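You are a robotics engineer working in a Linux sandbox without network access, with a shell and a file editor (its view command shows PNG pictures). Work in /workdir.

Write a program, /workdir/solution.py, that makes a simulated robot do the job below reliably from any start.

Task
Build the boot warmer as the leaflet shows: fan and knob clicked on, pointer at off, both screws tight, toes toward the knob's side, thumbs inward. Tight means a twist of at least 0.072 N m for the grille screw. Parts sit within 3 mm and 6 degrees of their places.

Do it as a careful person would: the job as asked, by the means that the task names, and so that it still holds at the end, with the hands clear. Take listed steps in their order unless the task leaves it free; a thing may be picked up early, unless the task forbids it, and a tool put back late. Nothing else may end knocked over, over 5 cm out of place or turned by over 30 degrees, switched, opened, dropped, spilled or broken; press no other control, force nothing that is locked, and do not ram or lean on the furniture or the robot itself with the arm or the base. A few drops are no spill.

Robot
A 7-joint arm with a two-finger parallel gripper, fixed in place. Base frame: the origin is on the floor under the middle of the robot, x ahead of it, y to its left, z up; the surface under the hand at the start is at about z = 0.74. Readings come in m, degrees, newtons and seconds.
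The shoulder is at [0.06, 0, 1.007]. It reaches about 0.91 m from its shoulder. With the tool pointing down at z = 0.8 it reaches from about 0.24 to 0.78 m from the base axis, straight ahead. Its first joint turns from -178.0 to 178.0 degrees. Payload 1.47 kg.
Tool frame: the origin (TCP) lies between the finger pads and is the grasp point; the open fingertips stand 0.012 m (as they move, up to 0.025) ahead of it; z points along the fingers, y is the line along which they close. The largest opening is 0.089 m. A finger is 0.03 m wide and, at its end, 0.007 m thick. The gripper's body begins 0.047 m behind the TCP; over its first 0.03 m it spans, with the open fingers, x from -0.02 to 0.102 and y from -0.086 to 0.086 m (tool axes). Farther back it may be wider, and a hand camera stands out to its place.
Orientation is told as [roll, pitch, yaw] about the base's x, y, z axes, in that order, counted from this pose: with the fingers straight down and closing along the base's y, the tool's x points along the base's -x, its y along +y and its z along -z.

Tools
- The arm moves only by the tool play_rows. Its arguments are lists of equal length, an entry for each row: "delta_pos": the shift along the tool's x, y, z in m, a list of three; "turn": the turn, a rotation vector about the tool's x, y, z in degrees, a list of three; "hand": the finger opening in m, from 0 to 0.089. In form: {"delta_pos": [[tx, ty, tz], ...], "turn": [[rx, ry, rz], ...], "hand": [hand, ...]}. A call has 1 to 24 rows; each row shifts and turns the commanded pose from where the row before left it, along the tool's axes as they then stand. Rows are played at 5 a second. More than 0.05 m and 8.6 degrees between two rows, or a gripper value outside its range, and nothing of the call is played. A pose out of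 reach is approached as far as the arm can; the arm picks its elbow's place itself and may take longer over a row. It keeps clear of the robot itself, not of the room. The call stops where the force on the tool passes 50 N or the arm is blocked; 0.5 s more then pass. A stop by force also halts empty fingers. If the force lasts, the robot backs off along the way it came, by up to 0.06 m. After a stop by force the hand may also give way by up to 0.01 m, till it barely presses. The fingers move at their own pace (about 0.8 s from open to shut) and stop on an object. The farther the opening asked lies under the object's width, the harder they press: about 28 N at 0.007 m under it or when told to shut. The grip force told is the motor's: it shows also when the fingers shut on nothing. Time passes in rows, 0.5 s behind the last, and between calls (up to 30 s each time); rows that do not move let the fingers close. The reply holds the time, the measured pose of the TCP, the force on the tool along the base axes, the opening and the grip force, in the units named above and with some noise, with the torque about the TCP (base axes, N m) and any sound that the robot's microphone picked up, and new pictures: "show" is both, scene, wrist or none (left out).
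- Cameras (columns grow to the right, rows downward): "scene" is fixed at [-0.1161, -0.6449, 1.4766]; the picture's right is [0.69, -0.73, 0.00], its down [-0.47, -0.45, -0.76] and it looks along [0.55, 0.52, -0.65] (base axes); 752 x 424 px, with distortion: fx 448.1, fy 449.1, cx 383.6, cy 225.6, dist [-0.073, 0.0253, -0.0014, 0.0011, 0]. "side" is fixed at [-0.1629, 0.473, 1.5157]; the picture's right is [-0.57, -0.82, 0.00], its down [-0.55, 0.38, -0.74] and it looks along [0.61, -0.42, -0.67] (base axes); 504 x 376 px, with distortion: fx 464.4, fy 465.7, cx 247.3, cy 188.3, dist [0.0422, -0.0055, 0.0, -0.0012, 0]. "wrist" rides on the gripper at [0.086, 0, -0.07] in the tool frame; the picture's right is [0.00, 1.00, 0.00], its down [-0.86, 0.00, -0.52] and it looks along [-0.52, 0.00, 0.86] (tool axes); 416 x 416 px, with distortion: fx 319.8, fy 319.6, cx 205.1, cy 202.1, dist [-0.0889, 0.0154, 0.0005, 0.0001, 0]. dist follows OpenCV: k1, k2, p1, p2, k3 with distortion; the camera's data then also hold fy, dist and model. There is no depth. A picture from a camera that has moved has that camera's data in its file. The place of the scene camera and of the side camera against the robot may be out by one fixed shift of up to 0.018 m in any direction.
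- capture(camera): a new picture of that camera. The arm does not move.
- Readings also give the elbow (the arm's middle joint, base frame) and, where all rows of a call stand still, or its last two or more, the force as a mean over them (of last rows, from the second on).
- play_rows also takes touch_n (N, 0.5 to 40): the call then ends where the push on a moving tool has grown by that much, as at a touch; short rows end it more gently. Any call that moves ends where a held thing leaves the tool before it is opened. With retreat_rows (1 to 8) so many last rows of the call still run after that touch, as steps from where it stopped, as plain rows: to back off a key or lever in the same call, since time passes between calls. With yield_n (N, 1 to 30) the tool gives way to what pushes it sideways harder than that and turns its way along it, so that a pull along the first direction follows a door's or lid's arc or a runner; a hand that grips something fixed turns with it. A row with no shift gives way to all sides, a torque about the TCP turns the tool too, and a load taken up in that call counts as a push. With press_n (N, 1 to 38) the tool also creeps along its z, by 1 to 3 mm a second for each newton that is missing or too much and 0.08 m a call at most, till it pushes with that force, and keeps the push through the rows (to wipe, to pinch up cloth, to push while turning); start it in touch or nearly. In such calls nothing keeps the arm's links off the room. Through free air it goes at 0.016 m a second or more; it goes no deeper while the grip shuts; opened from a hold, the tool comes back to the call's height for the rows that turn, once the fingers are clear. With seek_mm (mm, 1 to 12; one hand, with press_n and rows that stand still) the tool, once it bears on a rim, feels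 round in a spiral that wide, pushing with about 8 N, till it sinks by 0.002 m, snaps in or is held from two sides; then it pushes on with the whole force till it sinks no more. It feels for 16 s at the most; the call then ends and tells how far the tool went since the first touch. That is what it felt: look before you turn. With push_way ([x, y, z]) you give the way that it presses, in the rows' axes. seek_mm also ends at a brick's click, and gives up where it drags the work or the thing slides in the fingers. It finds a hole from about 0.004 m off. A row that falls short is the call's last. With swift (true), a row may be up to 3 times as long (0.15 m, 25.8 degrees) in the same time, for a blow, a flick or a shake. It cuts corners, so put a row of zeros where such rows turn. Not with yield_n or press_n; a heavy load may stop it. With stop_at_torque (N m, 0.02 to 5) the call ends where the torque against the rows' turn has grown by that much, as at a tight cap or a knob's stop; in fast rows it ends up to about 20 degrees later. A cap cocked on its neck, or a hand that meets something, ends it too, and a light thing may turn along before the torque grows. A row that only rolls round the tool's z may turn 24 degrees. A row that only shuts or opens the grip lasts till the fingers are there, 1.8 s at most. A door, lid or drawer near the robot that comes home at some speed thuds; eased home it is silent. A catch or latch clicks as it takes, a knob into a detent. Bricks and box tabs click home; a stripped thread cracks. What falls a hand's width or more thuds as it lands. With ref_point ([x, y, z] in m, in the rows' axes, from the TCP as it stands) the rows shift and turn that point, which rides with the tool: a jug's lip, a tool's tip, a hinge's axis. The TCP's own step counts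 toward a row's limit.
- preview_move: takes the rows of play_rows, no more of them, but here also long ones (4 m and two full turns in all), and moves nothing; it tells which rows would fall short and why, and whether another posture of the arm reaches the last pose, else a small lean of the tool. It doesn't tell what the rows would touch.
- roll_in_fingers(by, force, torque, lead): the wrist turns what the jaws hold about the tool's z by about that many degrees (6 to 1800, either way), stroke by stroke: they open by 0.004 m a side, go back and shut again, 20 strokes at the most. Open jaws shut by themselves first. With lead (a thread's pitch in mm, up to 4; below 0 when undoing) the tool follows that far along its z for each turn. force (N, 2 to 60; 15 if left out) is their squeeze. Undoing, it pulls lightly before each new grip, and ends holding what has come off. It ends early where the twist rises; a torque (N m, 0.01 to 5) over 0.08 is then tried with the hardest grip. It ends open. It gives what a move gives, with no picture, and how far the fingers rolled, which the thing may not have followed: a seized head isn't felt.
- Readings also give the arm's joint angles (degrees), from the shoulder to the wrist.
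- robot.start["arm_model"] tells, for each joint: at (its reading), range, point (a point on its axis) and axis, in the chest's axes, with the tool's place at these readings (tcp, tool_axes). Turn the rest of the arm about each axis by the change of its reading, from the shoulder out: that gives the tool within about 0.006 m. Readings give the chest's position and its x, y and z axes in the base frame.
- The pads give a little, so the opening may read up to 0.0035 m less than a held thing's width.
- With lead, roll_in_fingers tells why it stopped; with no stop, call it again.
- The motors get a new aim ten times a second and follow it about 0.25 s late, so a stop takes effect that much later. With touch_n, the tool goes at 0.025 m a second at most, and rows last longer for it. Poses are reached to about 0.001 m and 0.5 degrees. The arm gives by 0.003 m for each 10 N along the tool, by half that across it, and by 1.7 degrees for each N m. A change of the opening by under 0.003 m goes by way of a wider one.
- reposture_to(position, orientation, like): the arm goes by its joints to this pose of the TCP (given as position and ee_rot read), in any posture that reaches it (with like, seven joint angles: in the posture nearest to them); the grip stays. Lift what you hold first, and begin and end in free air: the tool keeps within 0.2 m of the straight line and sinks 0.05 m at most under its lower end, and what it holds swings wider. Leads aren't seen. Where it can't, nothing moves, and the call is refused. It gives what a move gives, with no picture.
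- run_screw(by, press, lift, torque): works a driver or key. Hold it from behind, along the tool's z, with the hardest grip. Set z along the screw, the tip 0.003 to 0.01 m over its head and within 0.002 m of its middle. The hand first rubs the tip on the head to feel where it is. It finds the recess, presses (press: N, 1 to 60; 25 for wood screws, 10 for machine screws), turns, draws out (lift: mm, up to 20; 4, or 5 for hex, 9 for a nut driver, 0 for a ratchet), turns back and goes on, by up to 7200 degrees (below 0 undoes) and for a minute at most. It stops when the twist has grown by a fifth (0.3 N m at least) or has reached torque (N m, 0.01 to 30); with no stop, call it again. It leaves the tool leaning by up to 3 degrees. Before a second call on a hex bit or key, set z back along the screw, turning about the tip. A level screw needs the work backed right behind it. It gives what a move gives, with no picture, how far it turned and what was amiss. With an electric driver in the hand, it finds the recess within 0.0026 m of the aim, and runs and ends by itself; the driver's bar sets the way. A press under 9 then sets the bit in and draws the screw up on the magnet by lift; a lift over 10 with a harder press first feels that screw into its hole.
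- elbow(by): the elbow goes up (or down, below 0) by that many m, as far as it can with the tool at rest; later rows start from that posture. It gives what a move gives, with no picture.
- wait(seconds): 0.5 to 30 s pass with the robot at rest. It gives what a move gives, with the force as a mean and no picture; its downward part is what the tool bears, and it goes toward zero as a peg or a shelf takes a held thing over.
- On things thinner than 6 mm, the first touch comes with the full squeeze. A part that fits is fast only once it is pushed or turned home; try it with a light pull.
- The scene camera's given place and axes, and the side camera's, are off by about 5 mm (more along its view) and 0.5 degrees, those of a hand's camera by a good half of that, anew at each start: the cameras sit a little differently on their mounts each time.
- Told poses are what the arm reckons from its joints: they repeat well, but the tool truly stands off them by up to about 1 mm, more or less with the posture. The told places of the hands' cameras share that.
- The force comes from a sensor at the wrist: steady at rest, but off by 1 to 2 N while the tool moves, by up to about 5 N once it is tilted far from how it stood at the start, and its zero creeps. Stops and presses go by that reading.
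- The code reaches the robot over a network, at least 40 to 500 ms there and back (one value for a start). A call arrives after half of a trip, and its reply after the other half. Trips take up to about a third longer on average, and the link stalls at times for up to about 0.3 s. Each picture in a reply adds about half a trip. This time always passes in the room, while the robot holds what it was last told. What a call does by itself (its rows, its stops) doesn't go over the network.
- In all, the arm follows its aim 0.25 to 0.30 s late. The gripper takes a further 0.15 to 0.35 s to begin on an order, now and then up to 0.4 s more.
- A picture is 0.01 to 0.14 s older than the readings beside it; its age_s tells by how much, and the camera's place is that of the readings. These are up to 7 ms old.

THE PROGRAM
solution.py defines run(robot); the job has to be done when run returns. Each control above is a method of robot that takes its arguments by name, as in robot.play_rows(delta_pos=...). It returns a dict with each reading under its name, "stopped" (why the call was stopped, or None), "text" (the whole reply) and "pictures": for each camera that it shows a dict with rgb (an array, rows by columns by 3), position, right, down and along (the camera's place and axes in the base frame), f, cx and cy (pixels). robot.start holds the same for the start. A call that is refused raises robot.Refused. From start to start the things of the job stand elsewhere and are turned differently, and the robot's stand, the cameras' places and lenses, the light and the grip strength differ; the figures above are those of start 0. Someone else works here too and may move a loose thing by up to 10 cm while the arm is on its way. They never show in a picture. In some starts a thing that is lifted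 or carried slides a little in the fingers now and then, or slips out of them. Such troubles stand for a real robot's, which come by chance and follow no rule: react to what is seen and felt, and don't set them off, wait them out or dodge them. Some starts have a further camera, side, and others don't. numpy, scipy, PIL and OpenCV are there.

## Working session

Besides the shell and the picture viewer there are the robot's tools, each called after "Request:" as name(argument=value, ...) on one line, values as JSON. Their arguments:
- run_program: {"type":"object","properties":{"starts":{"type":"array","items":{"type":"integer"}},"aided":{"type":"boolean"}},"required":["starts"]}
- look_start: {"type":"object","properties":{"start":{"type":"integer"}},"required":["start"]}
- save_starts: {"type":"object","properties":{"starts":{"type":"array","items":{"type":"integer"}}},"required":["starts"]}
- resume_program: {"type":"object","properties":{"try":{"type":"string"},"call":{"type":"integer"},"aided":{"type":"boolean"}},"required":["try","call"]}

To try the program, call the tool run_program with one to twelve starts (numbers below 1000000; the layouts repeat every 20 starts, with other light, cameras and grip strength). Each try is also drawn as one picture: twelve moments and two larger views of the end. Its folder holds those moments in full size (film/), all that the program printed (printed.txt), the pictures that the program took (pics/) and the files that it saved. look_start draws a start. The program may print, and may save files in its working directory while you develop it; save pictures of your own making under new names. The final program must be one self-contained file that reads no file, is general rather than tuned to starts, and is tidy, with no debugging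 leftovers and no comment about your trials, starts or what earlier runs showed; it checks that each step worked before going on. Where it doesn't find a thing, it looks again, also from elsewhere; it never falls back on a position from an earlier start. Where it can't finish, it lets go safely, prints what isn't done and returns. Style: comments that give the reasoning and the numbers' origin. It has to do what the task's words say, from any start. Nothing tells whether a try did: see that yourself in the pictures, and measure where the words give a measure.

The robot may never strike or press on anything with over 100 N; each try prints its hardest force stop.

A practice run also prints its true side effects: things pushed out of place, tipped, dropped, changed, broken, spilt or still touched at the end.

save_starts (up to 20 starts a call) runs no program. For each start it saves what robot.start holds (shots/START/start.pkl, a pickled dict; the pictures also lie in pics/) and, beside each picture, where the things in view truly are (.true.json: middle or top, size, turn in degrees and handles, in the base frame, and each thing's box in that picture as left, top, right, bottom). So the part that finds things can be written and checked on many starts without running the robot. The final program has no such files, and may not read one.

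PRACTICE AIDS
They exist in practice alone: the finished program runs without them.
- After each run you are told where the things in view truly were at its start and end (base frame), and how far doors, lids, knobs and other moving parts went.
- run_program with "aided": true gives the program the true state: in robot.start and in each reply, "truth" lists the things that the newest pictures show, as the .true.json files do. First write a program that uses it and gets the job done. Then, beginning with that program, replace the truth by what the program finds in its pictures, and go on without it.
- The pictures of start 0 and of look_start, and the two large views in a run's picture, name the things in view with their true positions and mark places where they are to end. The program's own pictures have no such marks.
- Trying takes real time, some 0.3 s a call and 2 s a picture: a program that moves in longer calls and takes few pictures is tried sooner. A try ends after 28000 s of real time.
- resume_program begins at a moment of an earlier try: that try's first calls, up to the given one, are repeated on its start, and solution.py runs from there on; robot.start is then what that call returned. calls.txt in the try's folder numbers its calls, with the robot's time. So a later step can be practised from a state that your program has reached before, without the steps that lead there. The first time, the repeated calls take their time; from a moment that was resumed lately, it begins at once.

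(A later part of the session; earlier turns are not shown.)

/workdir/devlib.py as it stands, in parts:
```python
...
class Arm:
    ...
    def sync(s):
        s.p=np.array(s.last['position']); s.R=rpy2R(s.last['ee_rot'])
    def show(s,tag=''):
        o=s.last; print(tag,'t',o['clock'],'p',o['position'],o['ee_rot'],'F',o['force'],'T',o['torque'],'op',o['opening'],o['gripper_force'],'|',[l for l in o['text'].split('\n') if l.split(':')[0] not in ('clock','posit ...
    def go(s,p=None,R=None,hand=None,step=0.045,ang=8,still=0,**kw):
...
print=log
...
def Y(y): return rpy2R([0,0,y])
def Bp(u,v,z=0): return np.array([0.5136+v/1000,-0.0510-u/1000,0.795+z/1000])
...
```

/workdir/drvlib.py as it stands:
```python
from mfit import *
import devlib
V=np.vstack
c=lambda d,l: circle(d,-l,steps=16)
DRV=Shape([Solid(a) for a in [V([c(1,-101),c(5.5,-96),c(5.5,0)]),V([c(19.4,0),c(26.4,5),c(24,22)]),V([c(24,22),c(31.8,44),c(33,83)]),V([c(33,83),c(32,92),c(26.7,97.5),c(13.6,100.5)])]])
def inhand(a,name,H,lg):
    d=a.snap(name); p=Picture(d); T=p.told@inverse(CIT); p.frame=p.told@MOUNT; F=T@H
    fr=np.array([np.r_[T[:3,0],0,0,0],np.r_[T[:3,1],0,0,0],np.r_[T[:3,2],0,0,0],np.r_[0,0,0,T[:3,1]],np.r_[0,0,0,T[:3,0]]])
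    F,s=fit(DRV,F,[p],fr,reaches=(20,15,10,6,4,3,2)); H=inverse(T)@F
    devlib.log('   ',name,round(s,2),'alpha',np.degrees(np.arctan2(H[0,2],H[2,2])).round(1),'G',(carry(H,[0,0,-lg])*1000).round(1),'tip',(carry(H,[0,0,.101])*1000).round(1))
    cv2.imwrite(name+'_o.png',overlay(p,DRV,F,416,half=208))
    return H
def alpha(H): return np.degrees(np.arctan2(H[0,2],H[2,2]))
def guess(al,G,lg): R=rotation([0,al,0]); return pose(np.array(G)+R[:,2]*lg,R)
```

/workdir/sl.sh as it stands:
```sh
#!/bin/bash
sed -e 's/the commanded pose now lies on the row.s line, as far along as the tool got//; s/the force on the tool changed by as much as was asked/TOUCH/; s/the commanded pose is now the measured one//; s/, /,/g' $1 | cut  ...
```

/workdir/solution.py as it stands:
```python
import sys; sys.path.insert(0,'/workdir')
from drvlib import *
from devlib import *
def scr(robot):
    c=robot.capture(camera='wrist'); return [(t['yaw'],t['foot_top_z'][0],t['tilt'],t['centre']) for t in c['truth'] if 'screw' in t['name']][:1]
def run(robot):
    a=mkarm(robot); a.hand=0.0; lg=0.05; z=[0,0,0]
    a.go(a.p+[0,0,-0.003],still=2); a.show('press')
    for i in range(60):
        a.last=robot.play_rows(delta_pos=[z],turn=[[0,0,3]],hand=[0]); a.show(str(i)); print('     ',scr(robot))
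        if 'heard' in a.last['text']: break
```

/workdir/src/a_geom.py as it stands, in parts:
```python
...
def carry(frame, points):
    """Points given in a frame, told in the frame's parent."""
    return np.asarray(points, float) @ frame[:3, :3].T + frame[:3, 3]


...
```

```bash
cd /workdir && ./sl.sh runs/021_start0/log.txt 400 | tail -n +2 | paste - - | sed -e 's/t [0-9.]* p//; s/,0.783.*//; s/  */ /g' | cut -c1-170
```

```text
0 [0.4842,-0.05,0.9765] [0.4,1.8,129.3] F [-1.2,-0.1,5.6] T [0.03,0.19,0.04] op 0.0315 27.5 | []	 [(-51.0
1 [0.4839,-0.0508,0.9763] [0.1,1.6,126.1] F [-2.1,0.4,6.2] T [-0.09,0.14,0.05] op 0.0315 27.8 | []	 [(-51.0
2 [0.4847,-0.0508,0.9762] [0.4,1.5,123.4] F [-2.1,0.0,6.0] T [-0.04,0.2,0.07] op 0.0315 27.8 | []	 [(-51.0
3 [0.4839,-0.0501,0.9763] [0.3,1.8,120.4] F [-2.0,0.0,5.9] T [-0.09,0.21,0.15] op 0.0315 28.6 | []	 [(-54.0
4 [0.4839,-0.0508,0.9764] [0.1,1.6,117.3] F [-2.3,-0.3,5.7] T [-0.04,0.21,0.18] op 0.0315 28.3 | []	 [(-57.0
5 [0.483,-0.0504,0.9761] [-0.1,1.8,114.5] F [-2.7,-0.2,5.8] T [-0.03,0.2,0.21] op 0.0315 27.9 | []	 [(-60.0
6 [0.4832,-0.0508,0.9761] [-0.1,1.7,111.7] F [-2.4,-0.3,6.8] T [-0.09,0.24,0.22] op 0.0315 27.8 | []	 [(-63.0
7 [0.4829,-0.0502,0.9761] [-0.3,1.9,108.7] F [-2.4,-0.2,6.2] T [-0.07,0.19,0.22] op 0.0315 28.0 | []	 [(-65.0
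8 [0.4834,-0.051,0.9762] [-0.2,1.6,105.9] F [-2.7,0.2,6.4] T [-0.08,0.3,0.27] op 0.0315 27.4 | []	 [(-68.0
9 [0.4826,-0.0505,0.9763] [-0.5,1.8,102.9] F [-2.4,-0.1,5.7] T [-0.15,0.24,0.28] op 0.0315 28.0 | []	 [(-71.0
10 [0.4843,-0.0512,0.9762] [-0.1,1.5,99.7] F [-2.6,0.3,6.1] T [-0.16,0.3,0.33] op 0.0315 27.6 | []	 [(-74.0
11 [0.4835,-0.0503,0.9763] [-0.3,1.8,96.9] F [-2.9,-0.7,6.4] T [-0.16,0.34,0.33] op 0.0315 27.8 | []	 [(-77.0
12 [0.4841,-0.0509,0.9763] [-0.1,1.5,93.9] F [-2.5,-0.5,6.5] T [-0.09,0.46,0.36] op 0.0315 27.9 | []	 [(-80.0
13 [0.4841,-0.0502,0.9763] [-0.1,1.7,90.8] F [-2.9,-0.4,6.7] T [-0.05,0.41,0.38] op 0.0315 27.9 | []	 [(-83.0
14 [0.4837,-0.0505,0.9763] [-0.4,1.5,87.7] F [-3.0,-0.1,6.1] T [-0.14,0.47,0.43] op 0.0315 27.9 | []	 [(-86.0
15 [0.4836,-0.0499,0.9764] [-0.5,1.8,85.0] F [-3.4,0.0,6.9] T [-0.11,0.39,0.44] op 0.0315 27.7 | []	 [(-89.0
16 [0.4839,-0.0499,0.9764] [-0.5,1.7,81.9] F [-2.8,-0.4,6.7] T [-0.08,0.41,0.46] op 0.032 27.5 | []	 [(-92.0
17 [0.4835,-0.0492,0.9761] [-0.7,1.8,79.2] F [-3.4,-0.3,6.9] T [-0.11,0.37,0.49] op 0.032 28.5 | []	 [(-95.0
18 [0.4831,-0.0506,0.9762] [-0.8,1.2,76.3] F [-3.3,0.3,7.1] T [-0.07,0.35,0.51] op 0.032 28.1 | []	 [(-97.0
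19 [0.483,-0.05,0.9762] [-0.9,1.4,73.4] F [-2.5,0.5,6.5] T [-0.09,0.46,0.53] op 0.032 27.9 | []	 [(-100.0
20 [0.4836,-0.0507,0.9761] [-0.7,1.2,70.3] F [-3.3,0.3,6.5] T [-0.02,0.38,0.57] op 0.032 28.0 | []	 [(-103.0
21 [0.4838,-0.0509,0.976] [-0.7,1.1,67.4] F [-3.2,0.0,6.6] T [0.05,0.39,0.6] op 0.032 28.0 | []	 [(-106.0
22 [0.4835,-0.0508,0.976] [-0.8,1.1,64.4] F [-2.8,0.4,6.6] T [0.0,0.44,0.59] op 0.032 28.7 | []	 [(-109.0
23 [0.484,-0.0503,0.976] [-0.8,1.2,61.3] F [-3.3,0.1,6.1] T [-0.05,0.48,0.63] op 0.032 27.6 | []	 [(-112.0
24 [0.4841,-0.0504,0.976] [-0.8,1.1,58.6] F [-3.0,0.6,6.3] T [-0.03,0.42,0.67] op 0.032 28.1 | []	 [(-114.0
25 [0.4841,-0.0504,0.976] [-0.8,1.1,55.7] F [-3.1,0.6,6.2] T [-0.04,0.43,0.67] op 0.032 28.0 | []	 [(-117.0
26 [0.4846,-0.0494,0.9761] [-0.9,1.2,52.5] F [-3.0,0.3,5.9] T [-0.08,0.44,0.68] op 0.032 27.9 | []	 [(-120.0
27 [0.4845,-0.0493,0.976] [-1.0,1.1,49.6] F [-3.1,-0.2,6.5] T [0.04,0.41,0.74] op 0.032 27.9 | []	 [(-123.0
28 [0.4846,-0.0493,0.976] [-1.1,1.0,46.7] F [-3.0,0.4,6.4] T [-0.01,0.42,0.76] op 0.032 27.4 | []	 [(-126.0
29 [0.4836,-0.0505,0.976] [-1.1,0.4,43.6] F [-3.0,0.6,6.7] T [0.11,0.35,0.72] op 0.032 28.2 | []	 [(-129.0
30 [0.4838,-0.0496,0.9758] [-1.2,0.6,40.8] F [-2.7,0.9,6.2] T [0.06,0.4,0.83] op 0.032 28.1 | []	 [(-132.0
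31 [0.484,-0.0496,0.9758] [-1.2,0.5,37.8] F [-3.0,0.4,6.7] T [0.05,0.33,0.81] op 0.0324 28.4 | []	 [(-135.0
32 [0.4835,-0.05,0.9758] [-1.2,0.2,34.8] F [-2.8,0.8,4.5] T [0.06,0.23,0.82] op 0.0324 28.0 | []	 [(-138.0
33 [0.4835,-0.0498,0.9758] [-1.3,0.1,31.7] F [-2.4,1.3,4.8] T [0.03,0.28,0.79] op 0.0324 28.4 | []	 [(-140.0
34 [0.4833,-0.0498,0.9758] [-1.4,0.0,29.0] F [-2.3,0.6,4.6] T [0.11,0.27,0.88] op 0.0324 28.0 | []	 [(-142.0
35 [0.484,-0.0486,0.976] [-1.7,0.2,25.9] F [-1.6,0.6,5.2] T [0.03,0.29,0.85] op 0.0329 27.7 | []	 [(-144.0
36 [0.4837,-0.0491,0.976] [-1.6,-0.1,22.8] F [-2.1,0.9,5.2] T [0.07,0.28,0.8] op 0.0331 27.7 | []	 [(-145.0
37 [0.484,-0.05,0.9759] [-1.2,-0.3,19.7] F [-1.9,0.7,4.2] T [0.17,0.21,0.8] op 0.0336 27.9 | []	 [(-145.0
38 [0.4841,-0.0489,0.9757] [-1.5,-0.3,16.8] F [-1.3,0.6,4.3] T [0.16,0.21,0.73] op 0.0336 27.8 | []	 [(-145.0
39 [0.4839,-0.0495,0.9759] [-1.3,-0.4,13.5] F [-2.7,0.9,5.3] T [0.11,0.26,0.69] op 0.034 27.8 | []	 [(-146.0
40 [0.4841,-0.0488,0.9758] [-1.6,-0.4,10.3] F [-1.8,0.5,4.1] T [0.13,0.11,0.64] op 0.034 27.3 | []	 [(-146.0
41 [0.4846,-0.0495,0.9759] [-1.2,-0.5,7.4] F [-0.2,0.8,3.9] T [0.07,0.17,0.62] op 0.0345 27.7 | []	 [(-146.0
42 [0.4835,-0.0493,0.9759] [-1.3,-0.8,4.1] F [-0.8,1.0,3.9] T [0.13,0.18,0.55] op 0.0345 27.8 | []	 [(-146.0
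43 [0.484,-0.0485,0.9757] [-1.6,-0.9,1.1] F [-0.8,0.9,3.8] T [0.0,0.09,0.48] op 0.034 28.5 | []	 [(-146.0
44 [0.4844,-0.0493,0.9758] [-1.3,-0.9,-1.8] F [-1.5,0.7,6.0] T [0.09,0.22,0.44] op 0.034 27.5 | []	 [(-146.0
45 [0.4844,-0.0497,0.9759] [-1.0,-1.1,-5.1] F [-0.9,1.4,5.2] T [0.22,0.06,0.33] op 0.0336 28.0 | []	 [(-146.0
46 [0.4843,-0.0496,0.9759] [-1.0,-1.2,-7.6] F [-0.7,1.5,5.2] T [0.19,0.14,0.55] op 0.0331 27.5 | []	 [(-146.0
47 [0.4843,-0.0499,0.9758] [-1.0,-1.1,-10.6] F [-1.5,0.9,5.6] T [0.24,-0.01,0.69] op 0.0336 28.1 | []	 [(-146.0
48 [0.4844,-0.0494,0.9758] [-1.1,-1.2,-13.4] F [-1.7,1.1,6.2] T [0.1,0.1,0.69] op 0.0336 27.7 | []	 [(-146.0
49 [0.4846,-0.0493,0.9757] [-1.1,-1.1,-16.8] F [-1.4,1.1,6.5] T [0.03,0.06,0.61] op 0.034 27.7 | []	 [(-146.0
50 [0.4839,-0.0494,0.9756] [-0.9,-1.4,-19.9] F [-0.7,1.3,5.9] T [0.08,0.04,0.6] op 0.034 27.5 | []	 [(-146.0
51 [0.4846,-0.0505,0.9755] [-0.7,-1.0,-22.6] F [-1.2,1.1,6.7] T [0.15,0.09,0.54] op 0.034 28.0 | []	 [(-146.0
52 [0.4842,-0.0501,0.9754] [-0.7,-1.4,-25.8] F [-1.7,1.1,7.0] T [0.21,0.01,0.45] op 0.0336 28.1 | []	 [(-146.0
53 [0.4838,-0.0504,0.9753] [-0.6,-1.4,-29.3] F [-0.9,1.0,7.4] T [0.14,0.14,0.41] op 0.0336 27.9 | []	 [(-146.0
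54 [0.4849,-0.0512,0.9753] [-0.4,-1.1,-32.9] F [-1.1,1.2,6.6] T [0.13,0.1,0.04] op 0.0329 28.0 | []	 [(-146.0
55 [0.4845,-0.0507,0.9754] [-0.6,-1.5,-35.7] F [-1.0,0.6,6.7] T [0.15,0.01,0.11] op 0.032 27.9 | []	 [(-146.0
56 [0.4837,-0.0511,0.9757] [-0.2,-1.7,-38.5] F [0.5,0.6,6.3] T [0.03,-0.01,0.17] op 0.0313 28.2 | []	 [(-146.0
57 [0.4846,-0.0517,0.9756] [-0.2,-1.4,-41.6] F [-0.4,0.3,6.5] T [0.15,0.0,0.21] op 0.0308 27.7 | []	 [(-146.0
58 [0.4843,-0.0525,0.9757] [0.0,-1.2,-44.6] F [-0.5,1.1,6.7] T [0.22,0.01,0.24] op 0.0299 27.4 | []	 [(-146.0
59 [0.485,-0.0519,0.9758] [-0.1,-1.4,-47.5] F [-0.4,0.8,7.3] T [0.0,0.04,0.29] op 0.0297 27.8 | []	 [(-146.0
```

```bash
cd /workdir && python3 - <<'E'
s=open('runs/018_start0/solution.py').read()
s=s[:s.index("    t=carry(H,[0,0,0.101]); R=Y(180)")]
s=s.replace("def run(robot):","""def scr(robot):
    c=robot.capture(camera='wrist'); return [(t['yaw'],t['foot_top_z'][0],t['tilt'],t['centre']) for t in c['truth'] if 'screw' in t['name']][:1]
def run(robot):""").replace("a.go(hand=0.02,still=1); a.go(a.p+[0,0,0.1])","print(scr(robot)); a.go(hand=0.013,still=1); a.sync(); a.go(a.p+[0,0,0.1])")
s+="""    t=carry(H,[0,0,0.101]); t[1]=-0.0004; R=Y(220); z=[0,0,0]
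    a.go(Bp(0,-29,40)-R@t,R,still=2); H=inhand(a,'d_over',H,lg)
    a.go(Bp(0,-29,14)-R@t,R,still=2); H=inhand(a,'d_near',H,lg)
    a.go(a.p+[0,0,-0.014],touch_n=4); a.show('touch'); a.go(a.p+[0,0,-0.003],still=2); a.show('press')
    for i in range(40):
        a.last=robot.play_rows(delta_pos=[z],turn=[[0,0,3]],hand=[0],ref_point=t.tolist()); a.show(str(i)); print('     ',scr(robot))
        if a.last['torque'][2]>0.4: break
"""
open('solution.py','w').write(s)
E
```

```text
(no output)
```

Request:
resume_program(try="runs/012_start0", call=227, aided=true)

```text
start 0: the program ran to its end; ended at 488 s after 72 calls; force stops 0; side effects: bd driver is still touched; picture: runs/022_start0/film.png
truly, at the start (base frame, m): filter pad middle [0.338, -0.38, 0.748], turned 76.0 degrees; fan grille middle [0.382, -0.262, 0.752], turned -107.0 degrees; scent pod middle [0.359, 0.294, 0.758], turned 134.0 degrees; boot tube middle [0.306, 0.187, 0.795], turned 103.0 degrees; drip collar middle [0.575, 0.331, 0.746], turned -77.0 degrees; boot nozzle middle [0.563, 0.184, 0.77], turned -45.0 degrees; glove tube middle [0.353, 0.351, 0.772], turned 153.0 degrees; glove nozzle middle [0.511, -0.255, 0.775], turned 150.0 degrees; scent pod middle [0.397, 0.423, 0.758], turned 121.0 degrees; boot tube middle [0.382, 0.086, 0.795], turned -9.0 degrees; drip collar middle [0.419, 0.2, 0.746], turned 31.0 degrees; boot nozzle middle [0.678, 0.398, 0.77], turned -114.0 degrees; glove tube middle [0.6, 0.26, 0.772], turned -13.0 degrees; glove nozzle middle [0.723, -0.33, 0.775], turned -73.0 degrees; fan wheel middle [0.435, -0.505, 0.752], turned 93.0 degrees; grille screw middle [0.595, -0.372, 0.75], turned -135.0 degrees
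truly, at the end (base frame, m): filter pad middle [0.529, -0.051, 0.795], turned 90.0 degrees; fan grille middle [0.53, -0.05, 0.807], turned -90.0 degrees; scent pod middle [0.359, 0.294, 0.758], turned 134.0 degrees; boot tube middle [0.306, 0.187, 0.795], turned 103.0 degrees; drip collar middle [0.575, 0.331, 0.746], turned -77.0 degrees; boot nozzle middle [0.563, 0.184, 0.77], turned -45.0 degrees; glove tube middle [0.353, 0.351, 0.772], turned 153.0 degrees; glove nozzle middle [0.511, -0.255, 0.775], turned 150.0 degrees; scent pod middle [0.397, 0.423, 0.758], turned 121.0 degrees; boot tube middle [0.382, 0.086, 0.795], turned -9.0 degrees; drip collar middle [0.419, 0.2, 0.746], turned 31.0 degrees; boot nozzle middle [0.678, 0.398, 0.77], turned -114.0 degrees; glove tube middle [0.6, 0.26, 0.772], turned -13.0 degrees; glove nozzle middle [0.723, -0.33, 0.775], turned -73.0 degrees; grille screw middle [0.485, -0.05, 0.793], turned -85.0 degrees; grille screw middle [0.507, -0.345, 0.75], turned -56.0 degrees
```

```bash
cd /workdir && ./sl.sh runs/022_start0/log.txt 200 | sed -n '1p;24,200p' | sed -e 's/t [0-9.]* p//; s/,0.783.*//; s/  */ /g'; cat > solution.py <<'E'
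import time
def run(robot):
    z=[0,0,0]
    o=robot.play_rows(delta_pos=[z]*6,turn=[z]*6,hand=[0]*6)
    o=robot.wait(seconds=20)
    print('GRIP',o['gripper_force'],o['opening'],time.time())
E
```

```text
[(-59.0
 d_arc10 0.41 alpha -0.1 G [ 1.6 -0.5 21.7] tip [ 1.3 -0.7 172.7]
 d_fin 0.41 alpha -0.4 G [ 1.7 -0.5 21.6] tip [ 0.7 -0.5 172.6]
off [0.5642,0.043,0.9464] [-0.1,-0.2,-90.1] F [-0.5,0.6,-0.8] T [-0.09,-0.08,0.02] op 0.0315 27.9 | ['mean force: [-0.48,-0.05,-0.98]']
 d_free 0.51 alpha -0.2 G [ 1.7 -0.3 21.6] tip [ 1.1 0.2 172.6]
 d_over 0.65 alpha -0.0 G [ 1.5 -0.4 21.6] tip [ 1.4 -0. 172.6]
 d_near 0.66 alpha 0.2 G [ 1.5 -0.4 21.7] tip [ 2.1 -0.3 172.7]
touch [0.4844,-0.0515,0.9784] [-0.2,0.0,-140.0] F [-0.1,0.9,-0.6] T [0.11,-0.02,0.02] op 0.0315 28.0 | ["stopped in row 1: TOUCH; "]
press [0.4842,-0.052,0.9786] [-0.2,0.2,-140.0] F [-0.1,1.5,4.1] T [0.23,0.0,0.02] op 0.0315 28.1 | ['mean force: [-0.2,1.3,3.41]']
0 [0.4834,-0.0521,0.9784] [-0.1,0.4,-142.7] F [-1.0,2.0,3.4] T [0.25,0.08,0.02] op 0.0315 27.9 | []
 [(-59.0
1 [0.4838,-0.0515,0.9771] [0.0,0.1,-145.9] F [-1.6,2.1,2.5] T [0.24,-0.08,0.01] op 0.0315 28.0 | []
 [(-59.0
2 [0.4839,-0.0527,0.9772] [-0.4,0.2,-149.0] F [-0.5,1.4,2.9] T [0.24,0.0,0.03] op 0.0315 27.8 | []
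 [(-59.0
3 [0.4841,-0.0514,0.9771] [-0.1,0.0,-151.8] F [-0.2,1.2,3.1] T [0.26,0.09,0.03] op 0.0315 28.1 | []
 [(-59.0
4 [0.4833,-0.0517,0.9774] [-0.1,0.3,-154.8] F [-0.7,1.6,2.9] T [0.24,-0.03,0.07] op 0.0315 27.9 | []
 [(-59.0
5 [0.4836,-0.0516,0.9774] [-0.1,0.2,-157.6] F [-1.0,1.4,3.4] T [0.3,0.03,0.22] op 0.0315 27.8 | []
 [(-62.0
6 [0.4838,-0.0519,0.9774] [-0.3,0.1,-160.6] F [-1.1,1.1,2.9] T [0.26,-0.08,0.23] op 0.0315 27.8 | []
 [(-65.0
7 [0.484,-0.0507,0.9771] [0.1,0.0,-163.6] F [-0.4,1.2,3.0] T [0.16,0.04,0.22] op 0.0315 28.2 | []
 [(-68.0
8 [0.4835,-0.0512,0.9771] [-0.1,0.2,-166.6] F [0.1,1.3,1.8] T [0.25,-0.16,0.27] op 0.0315 28.5 | []
 [(-71.0
9 [0.4832,-0.0511,0.9773] [0.0,0.2,-169.5] F [-0.4,1.1,2.4] T [0.21,-0.14,0.33] op 0.0315 28.1 | []
 [(-74.0
10 [0.4843,-0.0507,0.9771] [0.0,-0.2,-172.3] F [0.4,0.9,3.4] T [0.2,0.06,0.33] op 0.0315 27.8 | []
 [(-77.0
11 [0.4829,-0.051,0.9772] [0.0,0.3,-175.4] F [0.0,1.0,2.4] T [0.14,-0.07,0.36] op 0.0315 27.6 | []
 [(-80.0
12 [0.4839,-0.052,0.9772] [-0.3,0.0,-178.3] F [-0.7,1.1,3.5] T [0.21,-0.01,0.39] op 0.0315 27.9 | []
 [(-82.0
13 [0.4838,-0.0513,0.9771] [0.0,0.0,178.9] F [-0.7,1.0,3.5] T [0.27,-0.01,0.41] op 0.0315 28.2 | []
 [(-85.0
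```

Request:
run_program(starts=[0,1,2,3,4,5,6,7,8,9,10,11], aided=true)

```text
start 0: the program ran to its end; ended at 23 s after 2 calls; force stops 0; side effects: none; picture: runs/023_start0/film.png
truly, at the start (base frame, m): filter pad middle [0.338, -0.38, 0.748], turned 76.0 degrees; fan grille middle [0.382, -0.262, 0.752], turned -107.0 degrees; scent pod middle [0.359, 0.294, 0.758], turned 134.0 degrees; boot tube middle [0.306, 0.187, 0.795], turned 103.0 degrees; drip collar middle [0.575, 0.331, 0.746], turned -77.0 degrees; boot nozzle middle [0.563, 0.184, 0.77], turned -45.0 degrees; glove tube middle [0.353, 0.351, 0.772], turned 153.0 degrees; glove nozzle middle [0.511, -0.255, 0.775], turned 150.0 degrees; scent pod middle [0.397, 0.423, 0.758], turned 121.0 degrees; boot tube middle [0.382, 0.086, 0.795], turned -9.0 degrees; drip collar middle [0.419, 0.2, 0.746], turned 31.0 degrees; boot nozzle middle [0.678, 0.398, 0.77], turned -114.0 degrees; glove tube middle [0.6, 0.26, 0.772], turned -13.0 degrees; glove nozzle middle [0.723, -0.33, 0.775], turned -73.0 degrees; fan wheel middle [0.435, -0.505, 0.752], turned 93.0 degrees; grille screw middle [0.595, -0.372, 0.75], turned -135.0 degrees
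truly, at the end (base frame, m): filter pad middle [0.338, -0.38, 0.748], turned 76.0 degrees; fan grille middle [0.382, -0.262, 0.752], turned -107.0 degrees; scent pod middle [0.359, 0.294, 0.758], turned 134.0 degrees; boot tube middle [0.306, 0.187, 0.795], turned 103.0 degrees; drip collar middle [0.575, 0.331, 0.746], turned -77.0 degrees; boot nozzle middle [0.563, 0.184, 0.77], turned -45.0 degrees; glove tube middle [0.353, 0.351, 0.772], turned 153.0 degrees; glove nozzle middle [0.511, -0.255, 0.775], turned 150.0 degrees; scent pod middle [0.397, 0.423, 0.758], turned 121.0 degrees; boot tube middle [0.382, 0.086, 0.795], turned -9.0 degrees; drip collar middle [0.419, 0.2, 0.746], turned 31.0 degrees; boot nozzle middle [0.678, 0.398, 0.77], turned -114.0 degrees; glove tube middle [0.6, 0.26, 0.772], turned -13.0 degrees; glove nozzle middle [0.723, -0.33, 0.775], turned -73.0 degrees; fan wheel middle [0.435, -0.505, 0.752], turned 93.0 degrees; grille screw middle [0.595, -0.372, 0.75], turned -135.0 degrees
GRIP 18.8 0.0 1798061352.2333488

start 1: the program ran to its end; ended at 23 s after 2 calls; force stops 0; side effects: none; picture: runs/023_start1/film.png
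truly, at the start (base frame, m): filter pad middle [0.456, -0.486, 0.748], turned 171.0 degrees; fan grille middle [0.545, -0.372, 0.752], turned -159.0 degrees; scent pod middle [0.568, 0.234, 0.758], turned -99.0 degrees; boot tube middle [0.406, 0.411, 0.795], turned -77.0 degrees; drip collar middle [0.383, 0.318, 0.746], turned -9.0 degrees; boot nozzle middle [0.782, 0.162, 0.77], turned -40.0 degrees; glove tube middle [0.679, 0.347, 0.772], turned 98.0 degrees; glove nozzle middle [0.384, -0.238, 0.775], turned 72.0 degrees; scent pod middle [0.377, 0.229, 0.758], turned 172.0 degrees; boot tube middle [0.534, 0.129, 0.795], turned -161.0 degrees; drip collar middle [0.351, 0.164, 0.746], turned 12.0 degrees; boot nozzle middle [0.642, 0.143, 0.77], turned 87.0 degrees; glove tube middle [0.585, 0.317, 0.772], turned -46.0 degrees; glove nozzle middle [0.645, -0.379, 0.775], turned 133.0 degrees; fan wheel middle [0.366, -0.418, 0.752], turned -11.0 degrees; grille screw middle [0.52, -0.244, 0.75], turned 87.0 degrees
truly, at the end (base frame, m): filter pad middle [0.456, -0.486, 0.748], turned 171.0 degrees; fan grille middle [0.545, -0.372, 0.752], turned -159.0 degrees; scent pod middle [0.568, 0.234, 0.758], turned -99.0 degrees; boot tube middle [0.406, 0.411, 0.795], turned -77.0 degrees; drip collar middle [0.383, 0.318, 0.746], turned -9.0 degrees; boot nozzle middle [0.782, 0.162, 0.77], turned -40.0 degrees; glove tube middle [0.679, 0.347, 0.772], turned 98.0 degrees; glove nozzle middle [0.384, -0.238, 0.775], turned 72.0 degrees; scent pod middle [0.377, 0.229, 0.758], turned 172.0 degrees; boot tube middle [0.534, 0.129, 0.795], turned -161.0 degrees; drip collar middle [0.351, 0.164, 0.746], turned 12.0 degrees; boot nozzle middle [0.642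, 0.143, 0.77], turned 87.0 degrees; glove tube middle [0.585, 0.317, 0.772], turned -46.0 degrees; glove nozzle middle [0.645, -0.379, 0.775], turned 133.0 degrees; fan wheel middle [0.366, -0.418, 0.752], turned -11.0 degrees; grille screw middle [0.52, -0.244, 0.75], turned 87.0 degrees
GRIP 21.2 0.0 1798061329.868231

start 2: the program ran to its end; ended at 24 s after 2 calls; force stops 0; side effects: none; picture: runs/023_start2/film.png
truly, at the start (base frame, m): filter pad middle [0.715, -0.072, 0.748], turned 75.0 degrees; fan grille middle [0.563, 0.199, 0.752], turned -50.0 degrees; scent pod middle [0.049, 0.446, 0.758], turned -93.0 degrees; boot tube middle [0.278, 0.648, 0.795], turned -152.0 degrees; drip collar middle [0.227, 0.57, 0.746], turned 144.0 degrees; boot nozzle middle [0.029, 0.545, 0.77], turned -101.0 degrees; glove tube middle [0.007, 0.642, 0.772], turned 151.0 degrees; glove nozzle middle [0.717, 0.214, 0.775], turned 155.0 degrees; scent pod middle [0.335, 0.539, 0.758], turned 151.0 degrees; boot tube middle [0.361, 0.602, 0.795], turned 67.0 degrees; drip collar middle [0.087, 0.647, 0.746], turned 152.0 degrees; boot nozzle middle [0.123, 0.492, 0.77], turned 110.0 degrees; glove tube middle [0.28, 0.73, 0.772], turned 65.0 degrees; glove nozzle middle [0.637, 0.28, 0.775], turned 175.0 degrees; fan wheel middle [0.402, 0.112, 0.752], turned -57.0 degrees; grille screw middle [0.535, 0.065, 0.75], turned -71.0 degrees
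truly, at the end (base frame, m): filter pad middle [0.715, -0.072, 0.748], turned 75.0 degrees; fan grille middle [0.563, 0.199, 0.752], turned -50.0 degrees; scent pod middle [0.049, 0.446, 0.758], turned -93.0 degrees; boot tube middle [0.278, 0.648, 0.795], turned -152.0 degrees; drip collar middle [0.227, 0.57, 0.746], turned 144.0 degrees; boot nozzle middle [0.029, 0.545, 0.77], turned -101.0 degrees; glove tube middle [0.007, 0.642, 0.772], turned 151.0 degrees; glove nozzle middle [0.717, 0.214, 0.775], turned 155.0 degrees; scent pod middle [0.335, 0.539, 0.758], turned 151.0 degrees; boot tube middle [0.361, 0.602, 0.795], turned 67.0 degrees; drip collar middle [0.087, 0.647, 0.746], turned 152.0 degrees; boot nozzle middle [0.123, 0.492, 0.77], turned 110.0 degrees; glove tube middle [0.28, 0.73, 0.772], turned 65.0 degrees; glove nozzle middle [0.637, 0.28, 0.775], turned 175.0 degrees; fan wheel middle [0.402, 0.112, 0.752], turned -57.0 degrees; grille screw middle [0.535, 0.065, 0.75], turned -71.0 degrees
GRIP 23.2 0.0 1798061326.1916623

start 3: the program ran to its end; ended at 24 s after 2 calls; force stops 0; side effects: none; picture: runs/023_start3/film.png
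truly, at the start (base frame, m): filter pad middle [0.548, -0.13, 0.748], turned -169.0 degrees; fan grille middle [0.689, -0.313, 0.752], turned -85.0 degrees; scent pod middle [0.373, 0.272, 0.758], turned 170.0 degrees; boot tube middle [0.726, 0.295, 0.795], turned -167.0 degrees; drip collar middle [0.405, 0.507, 0.746], turned 64.0 degrees; boot nozzle middle [0.466, 0.307, 0.77], turned 170.0 degrees; glove tube middle [0.395, 0.356, 0.772], turned -158.0 degrees; glove nozzle middle [0.351, -0.086, 0.775], turned 159.0 degrees; scent pod middle [0.305, 0.361, 0.758], turned -77.0 degrees; boot tube middle [0.508, 0.466, 0.795], turned -139.0 degrees; drip collar middle [0.633, 0.484, 0.746], turned -13.0 degrees; boot nozzle middle [0.586, 0.354, 0.77], turned 99.0 degrees; glove tube middle [0.659, 0.258, 0.772], turned 120.0 degrees; glove nozzle middle [0.401, -0.327, 0.775], turned -32.0 degrees; fan wheel middle [0.638, -0.117, 0.752], turned -71.0 degrees; grille screw middle [0.457, -0.109, 0.75], turned -69.0 degrees
truly, at the end (base frame, m): filter pad middle [0.548, -0.13, 0.748], turned -169.0 degrees; fan grille middle [0.689, -0.313, 0.752], turned -85.0 degrees; scent pod middle [0.373, 0.272, 0.758], turned 170.0 degrees; boot tube middle [0.726, 0.295, 0.795], turned -167.0 degrees; drip collar middle [0.405, 0.507, 0.746], turned 64.0 degrees; boot nozzle middle [0.466, 0.307, 0.77], turned 170.0 degrees; glove tube middle [0.395, 0.356, 0.772], turned -158.0 degrees; glove nozzle middle [0.351, -0.086, 0.775], turned 159.0 degrees; scent pod middle [0.305, 0.361, 0.758], turned -77.0 degrees; boot tube middle [0.508, 0.466, 0.795], turned -139.0 degrees; drip collar middle [0.633, 0.484, 0.746], turned -13.0 degrees; boot nozzle middle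 [0.586, 0.354, 0.77], turned 99.0 degrees; glove tube middle [0.659, 0.258, 0.772], turned 120.0 degrees; glove nozzle middle [0.401, -0.327, 0.775], turned -32.0 degrees; fan wheel middle [0.638, -0.117, 0.752], turned -71.0 degrees; grille screw middle [0.457, -0.109, 0.75], turned -69.0 degrees
GRIP 22.4 0.0 1798061353.5849457

start 4: the program ran to its end; ended at 23 s after 2 calls; force stops 0; side effects: none; picture: runs/023_start4/film.png
truly, at the start (base frame, m): filter pad middle [0.456, -0.461, 0.748], turned 126.0 degrees; fan grille middle [0.688, -0.421, 0.752], turned -66.0 degrees; scent pod middle [0.377, 0.137, 0.758], turned -104.0 degrees; boot tube middle [0.664, 0.105, 0.795], turned 44.0 degrees; drip collar middle [0.543, 0.203, 0.746], turned -78.0 degrees; boot nozzle middle [0.377, 0.394, 0.77], turned 84.0 degrees; glove tube middle [0.615, 0.46, 0.772], turned -46.0 degrees; glove nozzle middle [0.63, -0.317, 0.775], turned -75.0 degrees; scent pod middle [0.332, 0.206, 0.758], turned 132.0 degrees; boot tube middle [0.465, 0.28, 0.795], turned 79.0 degrees; drip collar middle [0.724, 0.373, 0.746], turned -156.0 degrees; boot nozzle middle [0.467, 0.376, 0.77], turned -177.0 degrees; glove tube middle [0.562, 0.403, 0.772], turned -39.0 degrees; glove nozzle middle [0.626, -0.228, 0.775], turned -100.0 degrees; fan wheel middle [0.34, -0.316, 0.752], turned 142.0 degrees; grille screw middle [0.461, -0.169, 0.75], turned -82.0 degrees
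truly, at the end (base frame, m): filter pad middle [0.456, -0.461, 0.748], turned 126.0 degrees; fan grille middle [0.688, -0.421, 0.752], turned -66.0 degrees; scent pod middle [0.377, 0.137, 0.758], turned -104.0 degrees; boot tube middle [0.664, 0.105, 0.795], turned 44.0 degrees; drip collar middle [0.543, 0.203, 0.746], turned -78.0 degrees; boot nozzle middle [0.377, 0.394, 0.77], turned 84.0 degrees; glove tube middle [0.615, 0.46, 0.772], turned -46.0 degrees; glove nozzle middle [0.63, -0.317, 0.775], turned -75.0 degrees; scent pod middle [0.332, 0.206, 0.758], turned 132.0 degrees; boot tube middle [0.465, 0.28, 0.795], turned 79.0 degrees; drip collar middle [0.724, 0.373, 0.746], turned -156.0 degrees; boot nozzle middle [0.467, 0.376, 0.77], turned -177.0 degrees; glove tube middle [0.562, 0.403, 0.772], turned -39.0 degrees; glove nozzle middle [0.626, -0.228, 0.775], turned -100.0 degrees; fan wheel middle [0.34, -0.316, 0.752], turned 142.0 degrees; grille screw middle [0.461, -0.169, 0.75], turned -82.0 degrees
GRIP 16.5 0.0 1798061369.8985782

start 5: the program ran to its end; ended at 23 s after 2 calls; force stops 0; side effects: none; picture: runs/023_start5/film.png
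truly, at the start (base frame, m): filter pad middle [0.569, -0.297, 0.748], turned 1.0 degrees; fan grille middle [0.461, -0.312, 0.752], turned -96.0 degrees; scent pod middle [0.331, -0.253, 0.758], turned -24.0 degrees; boot tube middle [0.658, 0.135, 0.795], turned -40.0 degrees; drip collar middle [0.452, 0.121, 0.746], turned -102.0 degrees; boot nozzle middle [0.672, -0.101, 0.77], turned -166.0 degrees; glove tube middle [0.545, 0.126, 0.772], turned 55.0 degrees; glove nozzle middle [0.548, -0.639, 0.775], turned -38.0 degrees; scent pod middle [0.342, 0.057, 0.758], turned -60.0 degrees; boot tube middle [0.435, 0.38, 0.795], turned 176.0 degrees; drip collar middle [0.419, 0.247, 0.746], turned 67.0 degrees; boot nozzle middle [0.503, 0.229, 0.77], turned 180.0 degrees; glove tube middle [0.315, 0.154, 0.772], turned 29.0 degrees; glove nozzle middle [0.586, -0.494, 0.775], turned -24.0 degrees; fan wheel middle [0.342, -0.506, 0.752], turned 29.0 degrees; grille screw middle [0.621, -0.382, 0.75], turned -36.0 degrees
truly, at the end (base frame, m): filter pad middle [0.569, -0.297, 0.748], turned 1.0 degrees; fan grille middle [0.461, -0.312, 0.752], turned -96.0 degrees; scent pod middle [0.331, -0.253, 0.758], turned -24.0 degrees; boot tube middle [0.658, 0.135, 0.795], turned -40.0 degrees; drip collar middle [0.452, 0.121, 0.746], turned -102.0 degrees; boot nozzle middle [0.672, -0.101, 0.77], turned -166.0 degrees; glove tube middle [0.545, 0.126, 0.772], turned 55.0 degrees; glove nozzle middle [0.548, -0.639, 0.775], turned -38.0 degrees; scent pod middle [0.342, 0.057, 0.758], turned -60.0 degrees; boot tube middle [0.435, 0.38, 0.795], turned 176.0 degrees; drip collar middle [0.419, 0.247, 0.746], turned 67.0 degrees; boot nozzle middle [0.503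, 0.229, 0.77], turned 180.0 degrees; glove tube middle [0.315, 0.154, 0.772], turned 29.0 degrees; glove nozzle middle [0.586, -0.494, 0.775], turned -24.0 degrees; fan wheel middle [0.342, -0.506, 0.752], turned 29.0 degrees; grille screw middle [0.621, -0.382, 0.75], turned -36.0 degrees
GRIP 22.6 0.0 1798061354.9971347

start 6: the program ran to its end; ended at 24 s after 2 calls; force stops 0; side effects: none; picture: runs/023_start6/film.png
truly, at the start (base frame, m): filter pad middle [0.332, -0.613, 0.748], turned -144.0 degrees; fan grille middle [0.562, -0.414, 0.752], turned -105.0 degrees; scent pod middle [0.309, -0.124, 0.758], turned -67.0 degrees; boot tube middle [0.452, 0.275, 0.795], turned -81.0 degrees; drip collar middle [0.312, 0.064, 0.746], turned 30.0 degrees; boot nozzle middle [0.662, -0.09, 0.77], turned 179.0 degrees; glove tube middle [0.531, 0.247, 0.772], turned 94.0 degrees; glove nozzle middle [0.505, -0.548, 0.775], turned -174.0 degrees; scent pod middle [0.291, 0.227, 0.758], turned 109.0 degrees; boot tube middle [0.43, 0.069, 0.795], turned 85.0 degrees; drip collar middle [0.604, 0.107, 0.746], turned 98.0 degrees; boot nozzle middle [0.392, 0.192, 0.77], turned -107.0 degrees; glove tube middle [0.645, -0.004, 0.772], turned 67.0 degrees; glove nozzle middle [0.601, -0.527, 0.775], turned -57.0 degrees; fan wheel middle [0.498, -0.325, 0.752], turned 8.0 degrees; timer knob middle [0.415, -0.574, 0.75], turned -116.0 degrees
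truly, at the end (base frame, m): filter pad middle [0.332, -0.613, 0.748], turned -144.0 degrees; fan grille middle [0.562, -0.414, 0.752], turned -105.0 degrees; scent pod middle [0.309, -0.124, 0.758], turned -67.0 degrees; boot tube middle [0.452, 0.275, 0.795], turned -81.0 degrees; drip collar middle [0.312, 0.064, 0.746], turned 30.0 degrees; boot nozzle middle [0.662, -0.09, 0.77], turned 179.0 degrees; glove tube middle [0.531, 0.247, 0.772], turned 94.0 degrees; glove nozzle middle [0.505, -0.548, 0.775], turned -174.0 degrees; scent pod middle [0.291, 0.227, 0.758], turned 109.0 degrees; boot tube middle [0.43, 0.069, 0.795], turned 85.0 degrees; drip collar middle [0.604, 0.107, 0.746], turned 98.0 degrees; boot nozzle middle [0.392, 0.192, 0.77], turned -107.0 degrees; glove tube middle [0.645, -0.004, 0.772], turned 67.0 degrees; glove nozzle middle [0.601, -0.527, 0.775], turned -57.0 degrees; fan wheel middle [0.498, -0.325, 0.752], turned 8.0 degrees; timer knob middle [0.415, -0.574, 0.75], turned -116.0 degrees
GRIP 20.0 0.0 1798061349.614681

start 7: the program ran to its end; ended at 23 s after 2 calls; force stops 0; side effects: none; picture: runs/023_start7/film.png
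truly, at the start (base frame, m): filter pad middle [0.523, 0.096, 0.748], turned -156.0 degrees; fan grille middle [0.605, 0.247, 0.752], turned 116.0 degrees; scent pod middle [0.153, 0.453, 0.758], turned 81.0 degrees; boot tube middle [0.347, 0.63, 0.795], turned 106.0 degrees; drip collar middle [0.222, 0.49, 0.746], turned -27.0 degrees; boot nozzle middle [0.264, 0.348, 0.77], turned 59.0 degrees; glove tube middle [0.084, 0.559, 0.772], turned 43.0 degrees; glove nozzle middle [0.781, -0.044, 0.775], turned 43.0 degrees; scent pod middle [0.125, 0.598, 0.758], turned -68.0 degrees; boot tube middle [0.324, 0.557, 0.795], turned 20.0 degrees; drip collar middle [0.268, 0.769, 0.746], turned -101.0 degrees; boot nozzle middle [0.387, 0.713, 0.77], turned -18.0 degrees; glove tube middle [0.257, 0.628, 0.772], turned -26.0 degrees; glove nozzle middle [0.698, 0.387, 0.775], turned -139.0 degrees; fan wheel middle [0.657, 0.006, 0.752], turned -164.0 degrees; grille screw middle [0.663, 0.163, 0.75], turned -134.0 degrees
truly, at the end (base frame, m): filter pad middle [0.523, 0.096, 0.748], turned -156.0 degrees; fan grille middle [0.605, 0.247, 0.752], turned 116.0 degrees; scent pod middle [0.153, 0.453, 0.758], turned 81.0 degrees; boot tube middle [0.347, 0.63, 0.795], turned 106.0 degrees; drip collar middle [0.222, 0.49, 0.746], turned -27.0 degrees; boot nozzle middle [0.264, 0.348, 0.77], turned 59.0 degrees; glove tube middle [0.084, 0.559, 0.772], turned 43.0 degrees; glove nozzle middle [0.781, -0.044, 0.775], turned 43.0 degrees; scent pod middle [0.125, 0.598, 0.758], turned -68.0 degrees; boot tube middle [0.324, 0.557, 0.795], turned 20.0 degrees; drip collar middle [0.268, 0.769, 0.746], turned -101.0 degrees; boot nozzle middle [0.387, 0.713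, 0.77], turned -18.0 degrees; glove tube middle [0.257, 0.628, 0.772], turned -26.0 degrees; glove nozzle middle [0.698, 0.387, 0.775], turned -139.0 degrees; fan wheel middle [0.657, 0.006, 0.752], turned -164.0 degrees; grille screw middle [0.663, 0.163, 0.75], turned -134.0 degrees
GRIP 22.7 0.0 1798061330.3736444

start 8: the program ran to its end; ended at 23 s after 2 calls; force stops 0; side effects: none; picture: runs/023_start8/film.png
truly, at the start (base frame, m): filter pad middle [0.444, 0.081, 0.748], turned -112.0 degrees; fan grille middle [0.65, 0.268, 0.752], turned 95.0 degrees; scent pod middle [0.103, 0.397, 0.758], turned -113.0 degrees; boot tube middle [0.155, 0.447, 0.795], turned -113.0 degrees; drip collar middle [0.404, 0.702, 0.746], turned 89.0 degrees; boot nozzle middle [0.109, 0.575, 0.77], turned -17.0 degrees; glove tube middle [0.172, 0.536, 0.772], turned 51.0 degrees; glove nozzle middle [0.714, 0.161, 0.775], turned -169.0 degrees; scent pod middle [0.23, 0.5, 0.758], turned 145.0 degrees; boot tube middle [0.21, 0.625, 0.795], turned -39.0 degrees; drip collar middle [0.186, 0.74, 0.746], turned 4.0 degrees; boot nozzle middle [0.299, 0.544, 0.77], turned 116.0 degrees; glove tube middle [0.05, 0.468, 0.772], turned -22.0 degrees; glove nozzle middle [0.838, 0.133, 0.775], turned -118.0 degrees; fan wheel middle [0.738, 0.063, 0.752], turned 114.0 degrees; grille screw middle [0.584, 0.182, 0.75], turned 46.0 degrees
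truly, at the end (base frame, m): filter pad middle [0.444, 0.081, 0.748], turned -112.0 degrees; fan grille middle [0.65, 0.268, 0.752], turned 95.0 degrees; scent pod middle [0.103, 0.397, 0.758], turned -113.0 degrees; boot tube middle [0.155, 0.447, 0.795], turned -113.0 degrees; drip collar middle [0.404, 0.702, 0.746], turned 89.0 degrees; boot nozzle middle [0.109, 0.575, 0.77], turned -17.0 degrees; glove tube middle [0.172, 0.536, 0.772], turned 51.0 degrees; glove nozzle middle [0.714, 0.161, 0.775], turned -169.0 degrees; scent pod middle [0.23, 0.5, 0.758], turned 145.0 degrees; boot tube middle [0.21, 0.625, 0.795], turned -39.0 degrees; drip collar middle [0.186, 0.74, 0.746], turned 4.0 degrees; boot nozzle middle [0.299, 0.544, 0.77], turned 116.0 degrees; glove tube middle [0.05, 0.468, 0.772], turned -22.0 degrees; glove nozzle middle [0.838, 0.133, 0.775], turned -118.0 degrees; fan wheel middle [0.738, 0.063, 0.752], turned 114.0 degrees; grille screw middle [0.584, 0.182, 0.75], turned 46.0 degrees
GRIP 16.8 0.0 1798061368.4688544

start 9: the program ran to its end; ended at 24 s after 2 calls; force stops 0; side effects: none; picture: runs/023_start9/film.png
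truly, at the start (base frame, m): filter pad middle [0.436, -0.279, 0.748], turned -100.0 degrees; fan grille middle [0.602, -0.26, 0.752], turned 68.0 degrees; scent pod middle [0.665, 0.053, 0.758], turned -47.0 degrees; boot tube middle [0.565, 0.169, 0.795], turned -28.0 degrees; drip collar middle [0.367, 0.133, 0.746], turned 31.0 degrees; boot nozzle middle [0.417, 0.405, 0.77], turned 16.0 degrees; glove tube middle [0.496, 0.125, 0.772], turned -149.0 degrees; glove nozzle middle [0.506, -0.468, 0.775], turned 103.0 degrees; scent pod middle [0.407, 0.261, 0.758], turned -45.0 degrees; boot tube middle [0.532, 0.266, 0.795], turned 18.0 degrees; drip collar middle [0.317, 0.26, 0.746], turned 152.0 degrees; boot nozzle middle [0.689, 0.285, 0.77], turned -119.0 degrees; glove tube middle [0.47, 0.252, 0.772], turned 16.0 degrees; glove nozzle middle [0.657, -0.431, 0.775], turned 44.0 degrees; fan wheel middle [0.33, -0.249, 0.752], turned -90.0 degrees; grille screw middle [0.49, -0.354, 0.75], turned -39.0 degrees
truly, at the end (base frame, m): filter pad middle [0.436, -0.279, 0.748], turned -100.0 degrees; fan grille middle [0.602, -0.26, 0.752], turned 68.0 degrees; scent pod middle [0.665, 0.053, 0.758], turned -47.0 degrees; boot tube middle [0.565, 0.169, 0.795], turned -28.0 degrees; drip collar middle [0.367, 0.133, 0.746], turned 31.0 degrees; boot nozzle middle [0.417, 0.405, 0.77], turned 16.0 degrees; glove tube middle [0.496, 0.125, 0.772], turned -149.0 degrees; glove nozzle middle [0.506, -0.468, 0.775], turned 103.0 degrees; scent pod middle [0.407, 0.261, 0.758], turned -45.0 degrees; boot tube middle [0.532, 0.266, 0.795], turned 18.0 degrees; drip collar middle [0.317, 0.26, 0.746], turned 152.0 degrees; boot nozzle middle [0.689, 0.285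, 0.77], turned -119.0 degrees; glove tube middle [0.47, 0.252, 0.772], turned 16.0 degrees; glove nozzle middle [0.657, -0.431, 0.775], turned 44.0 degrees; fan wheel middle [0.33, -0.249, 0.752], turned -90.0 degrees; grille screw middle [0.49, -0.354, 0.75], turned -39.0 degrees
GRIP 20.5 0.0 1798061371.4353485

start 10: the program ran to its end; ended at 24 s after 2 calls; force stops 0; side effects: none; picture: runs/023_start10/film.png
truly, at the start (base frame, m): filter pad middle [0.666, 0.29, 0.748], turned 76.0 degrees; fan grille middle [0.61, 0.191, 0.752], turned -146.0 degrees; scent pod middle [0.317, 0.183, 0.758], turned 138.0 degrees; boot tube middle [0.366, 0.606, 0.795], turned 8.0 degrees; drip collar middle [0.275, 0.622, 0.746], turned 129.0 degrees; boot nozzle middle [0.248, 0.508, 0.77], turned -23.0 degrees; glove tube middle [0.219, 0.38, 0.772], turned 157.0 degrees; glove nozzle middle [0.734, 0.017, 0.775], turned 65.0 degrees; scent pod middle [0.135, 0.488, 0.758], turned 96.0 degrees; boot tube middle [0.38, 0.678, 0.795], turned -34.0 degrees; drip collar middle [0.184, 0.705, 0.746], turned 168.0 degrees; boot nozzle middle [0.046, 0.545, 0.77], turned -33.0 degrees; glove tube middle [0.458, 0.681, 0.772], turned -27.0 degrees; glove nozzle middle [0.775, 0.17, 0.775], turned -145.0 degrees; fan wheel middle [0.52, 0.005, 0.752], turned 11.0 degrees; grille screw middle [0.527, 0.17, 0.75], turned -109.0 degrees
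truly, at the end (base frame, m): filter pad middle [0.666, 0.29, 0.748], turned 76.0 degrees; fan grille middle [0.61, 0.191, 0.752], turned -146.0 degrees; scent pod middle [0.317, 0.183, 0.758], turned 138.0 degrees; boot tube middle [0.366, 0.606, 0.795], turned 8.0 degrees; drip collar middle [0.275, 0.622, 0.746], turned 129.0 degrees; boot nozzle middle [0.248, 0.508, 0.77], turned -23.0 degrees; glove tube middle [0.219, 0.38, 0.772], turned 157.0 degrees; glove nozzle middle [0.734, 0.017, 0.775], turned 65.0 degrees; scent pod middle [0.135, 0.488, 0.758], turned 96.0 degrees; boot tube middle [0.38, 0.678, 0.795], turned -34.0 degrees; drip collar middle [0.184, 0.705, 0.746], turned 168.0 degrees; boot nozzle middle [0.046, 0.545, 0.77], turned -33.0 degrees; glove tube middle [0.458, 0.681, 0.772], turned -27.0 degrees; glove nozzle middle [0.775, 0.17, 0.775], turned -145.0 degrees; fan wheel middle [0.52, 0.005, 0.752], turned 11.0 degrees; grille screw middle [0.527, 0.17, 0.75], turned -109.0 degrees
GRIP 21.0 0.0 1798061328.215011

start 11: the program ran to its end; ended at 24 s after 2 calls; force stops 0; side effects: none; picture: runs/023_start11/film.png
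truly, at the start (base frame, m): filter pad middle [0.682, 0.083, 0.748], turned 43.0 degrees; fan grille middle [0.9, 0.094, 0.752], turned -147.0 degrees; scent pod middle [0.335, 0.141, 0.758], turned 32.0 degrees; boot tube middle [0.324, 0.466, 0.795], turned -136.0 degrees; drip collar middle [0.414, 0.428, 0.746], turned -160.0 degrees; boot nozzle middle [0.414, 0.547, 0.77], turned 148.0 degrees; glove tube middle [0.086, 0.543, 0.772], turned 110.0 degrees; glove nozzle middle [0.799, 0.021, 0.775], turned -104.0 degrees; scent pod middle [0.253, 0.25, 0.758], turned -171.0 degrees; boot tube middle [0.29, 0.413, 0.795], turned 31.0 degrees; drip collar middle [0.245, 0.524, 0.746], turned -151.0 degrees; boot nozzle middle [0.167, 0.417, 0.77], turned -28.0 degrees; glove tube middle [0.254, 0.365, 0.772], turned 56.0 degrees; glove nozzle middle [0.777, 0.192, 0.775], turned -131.0 degrees; fan wheel middle [0.593, 0.052, 0.752], turned 131.0 degrees; grille screw middle [0.747, 0.111, 0.75], turned -119.0 degrees
truly, at the end (base frame, m): filter pad middle [0.682, 0.083, 0.748], turned 43.0 degrees; fan grille middle [0.9, 0.094, 0.752], turned -147.0 degrees; scent pod middle [0.335, 0.141, 0.758], turned 32.0 degrees; boot tube middle [0.324, 0.466, 0.795], turned -136.0 degrees; drip collar middle [0.414, 0.428, 0.746], turned -160.0 degrees; boot nozzle middle [0.414, 0.547, 0.77], turned 148.0 degrees; glove tube middle [0.086, 0.543, 0.772], turned 110.0 degrees; glove nozzle middle [0.799, 0.021, 0.775], turned -104.0 degrees; scent pod middle [0.253, 0.25, 0.758], turned -171.0 degrees; boot tube middle [0.29, 0.413, 0.795], turned 31.0 degrees; drip collar middle [0.245, 0.524, 0.746], turned -151.0 degrees; boot nozzle middle [0.167, 0.417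, 0.77], turned -28.0 degrees; glove tube middle [0.254, 0.365, 0.772], turned 56.0 degrees; glove nozzle middle [0.777, 0.192, 0.775], turned -131.0 degrees; fan wheel middle [0.593, 0.052, 0.752], turned 131.0 degrees; grille screw middle [0.747, 0.111, 0.75], turned -119.0 degrees
GRIP 19.3 0.0 1798061372.2681272
```

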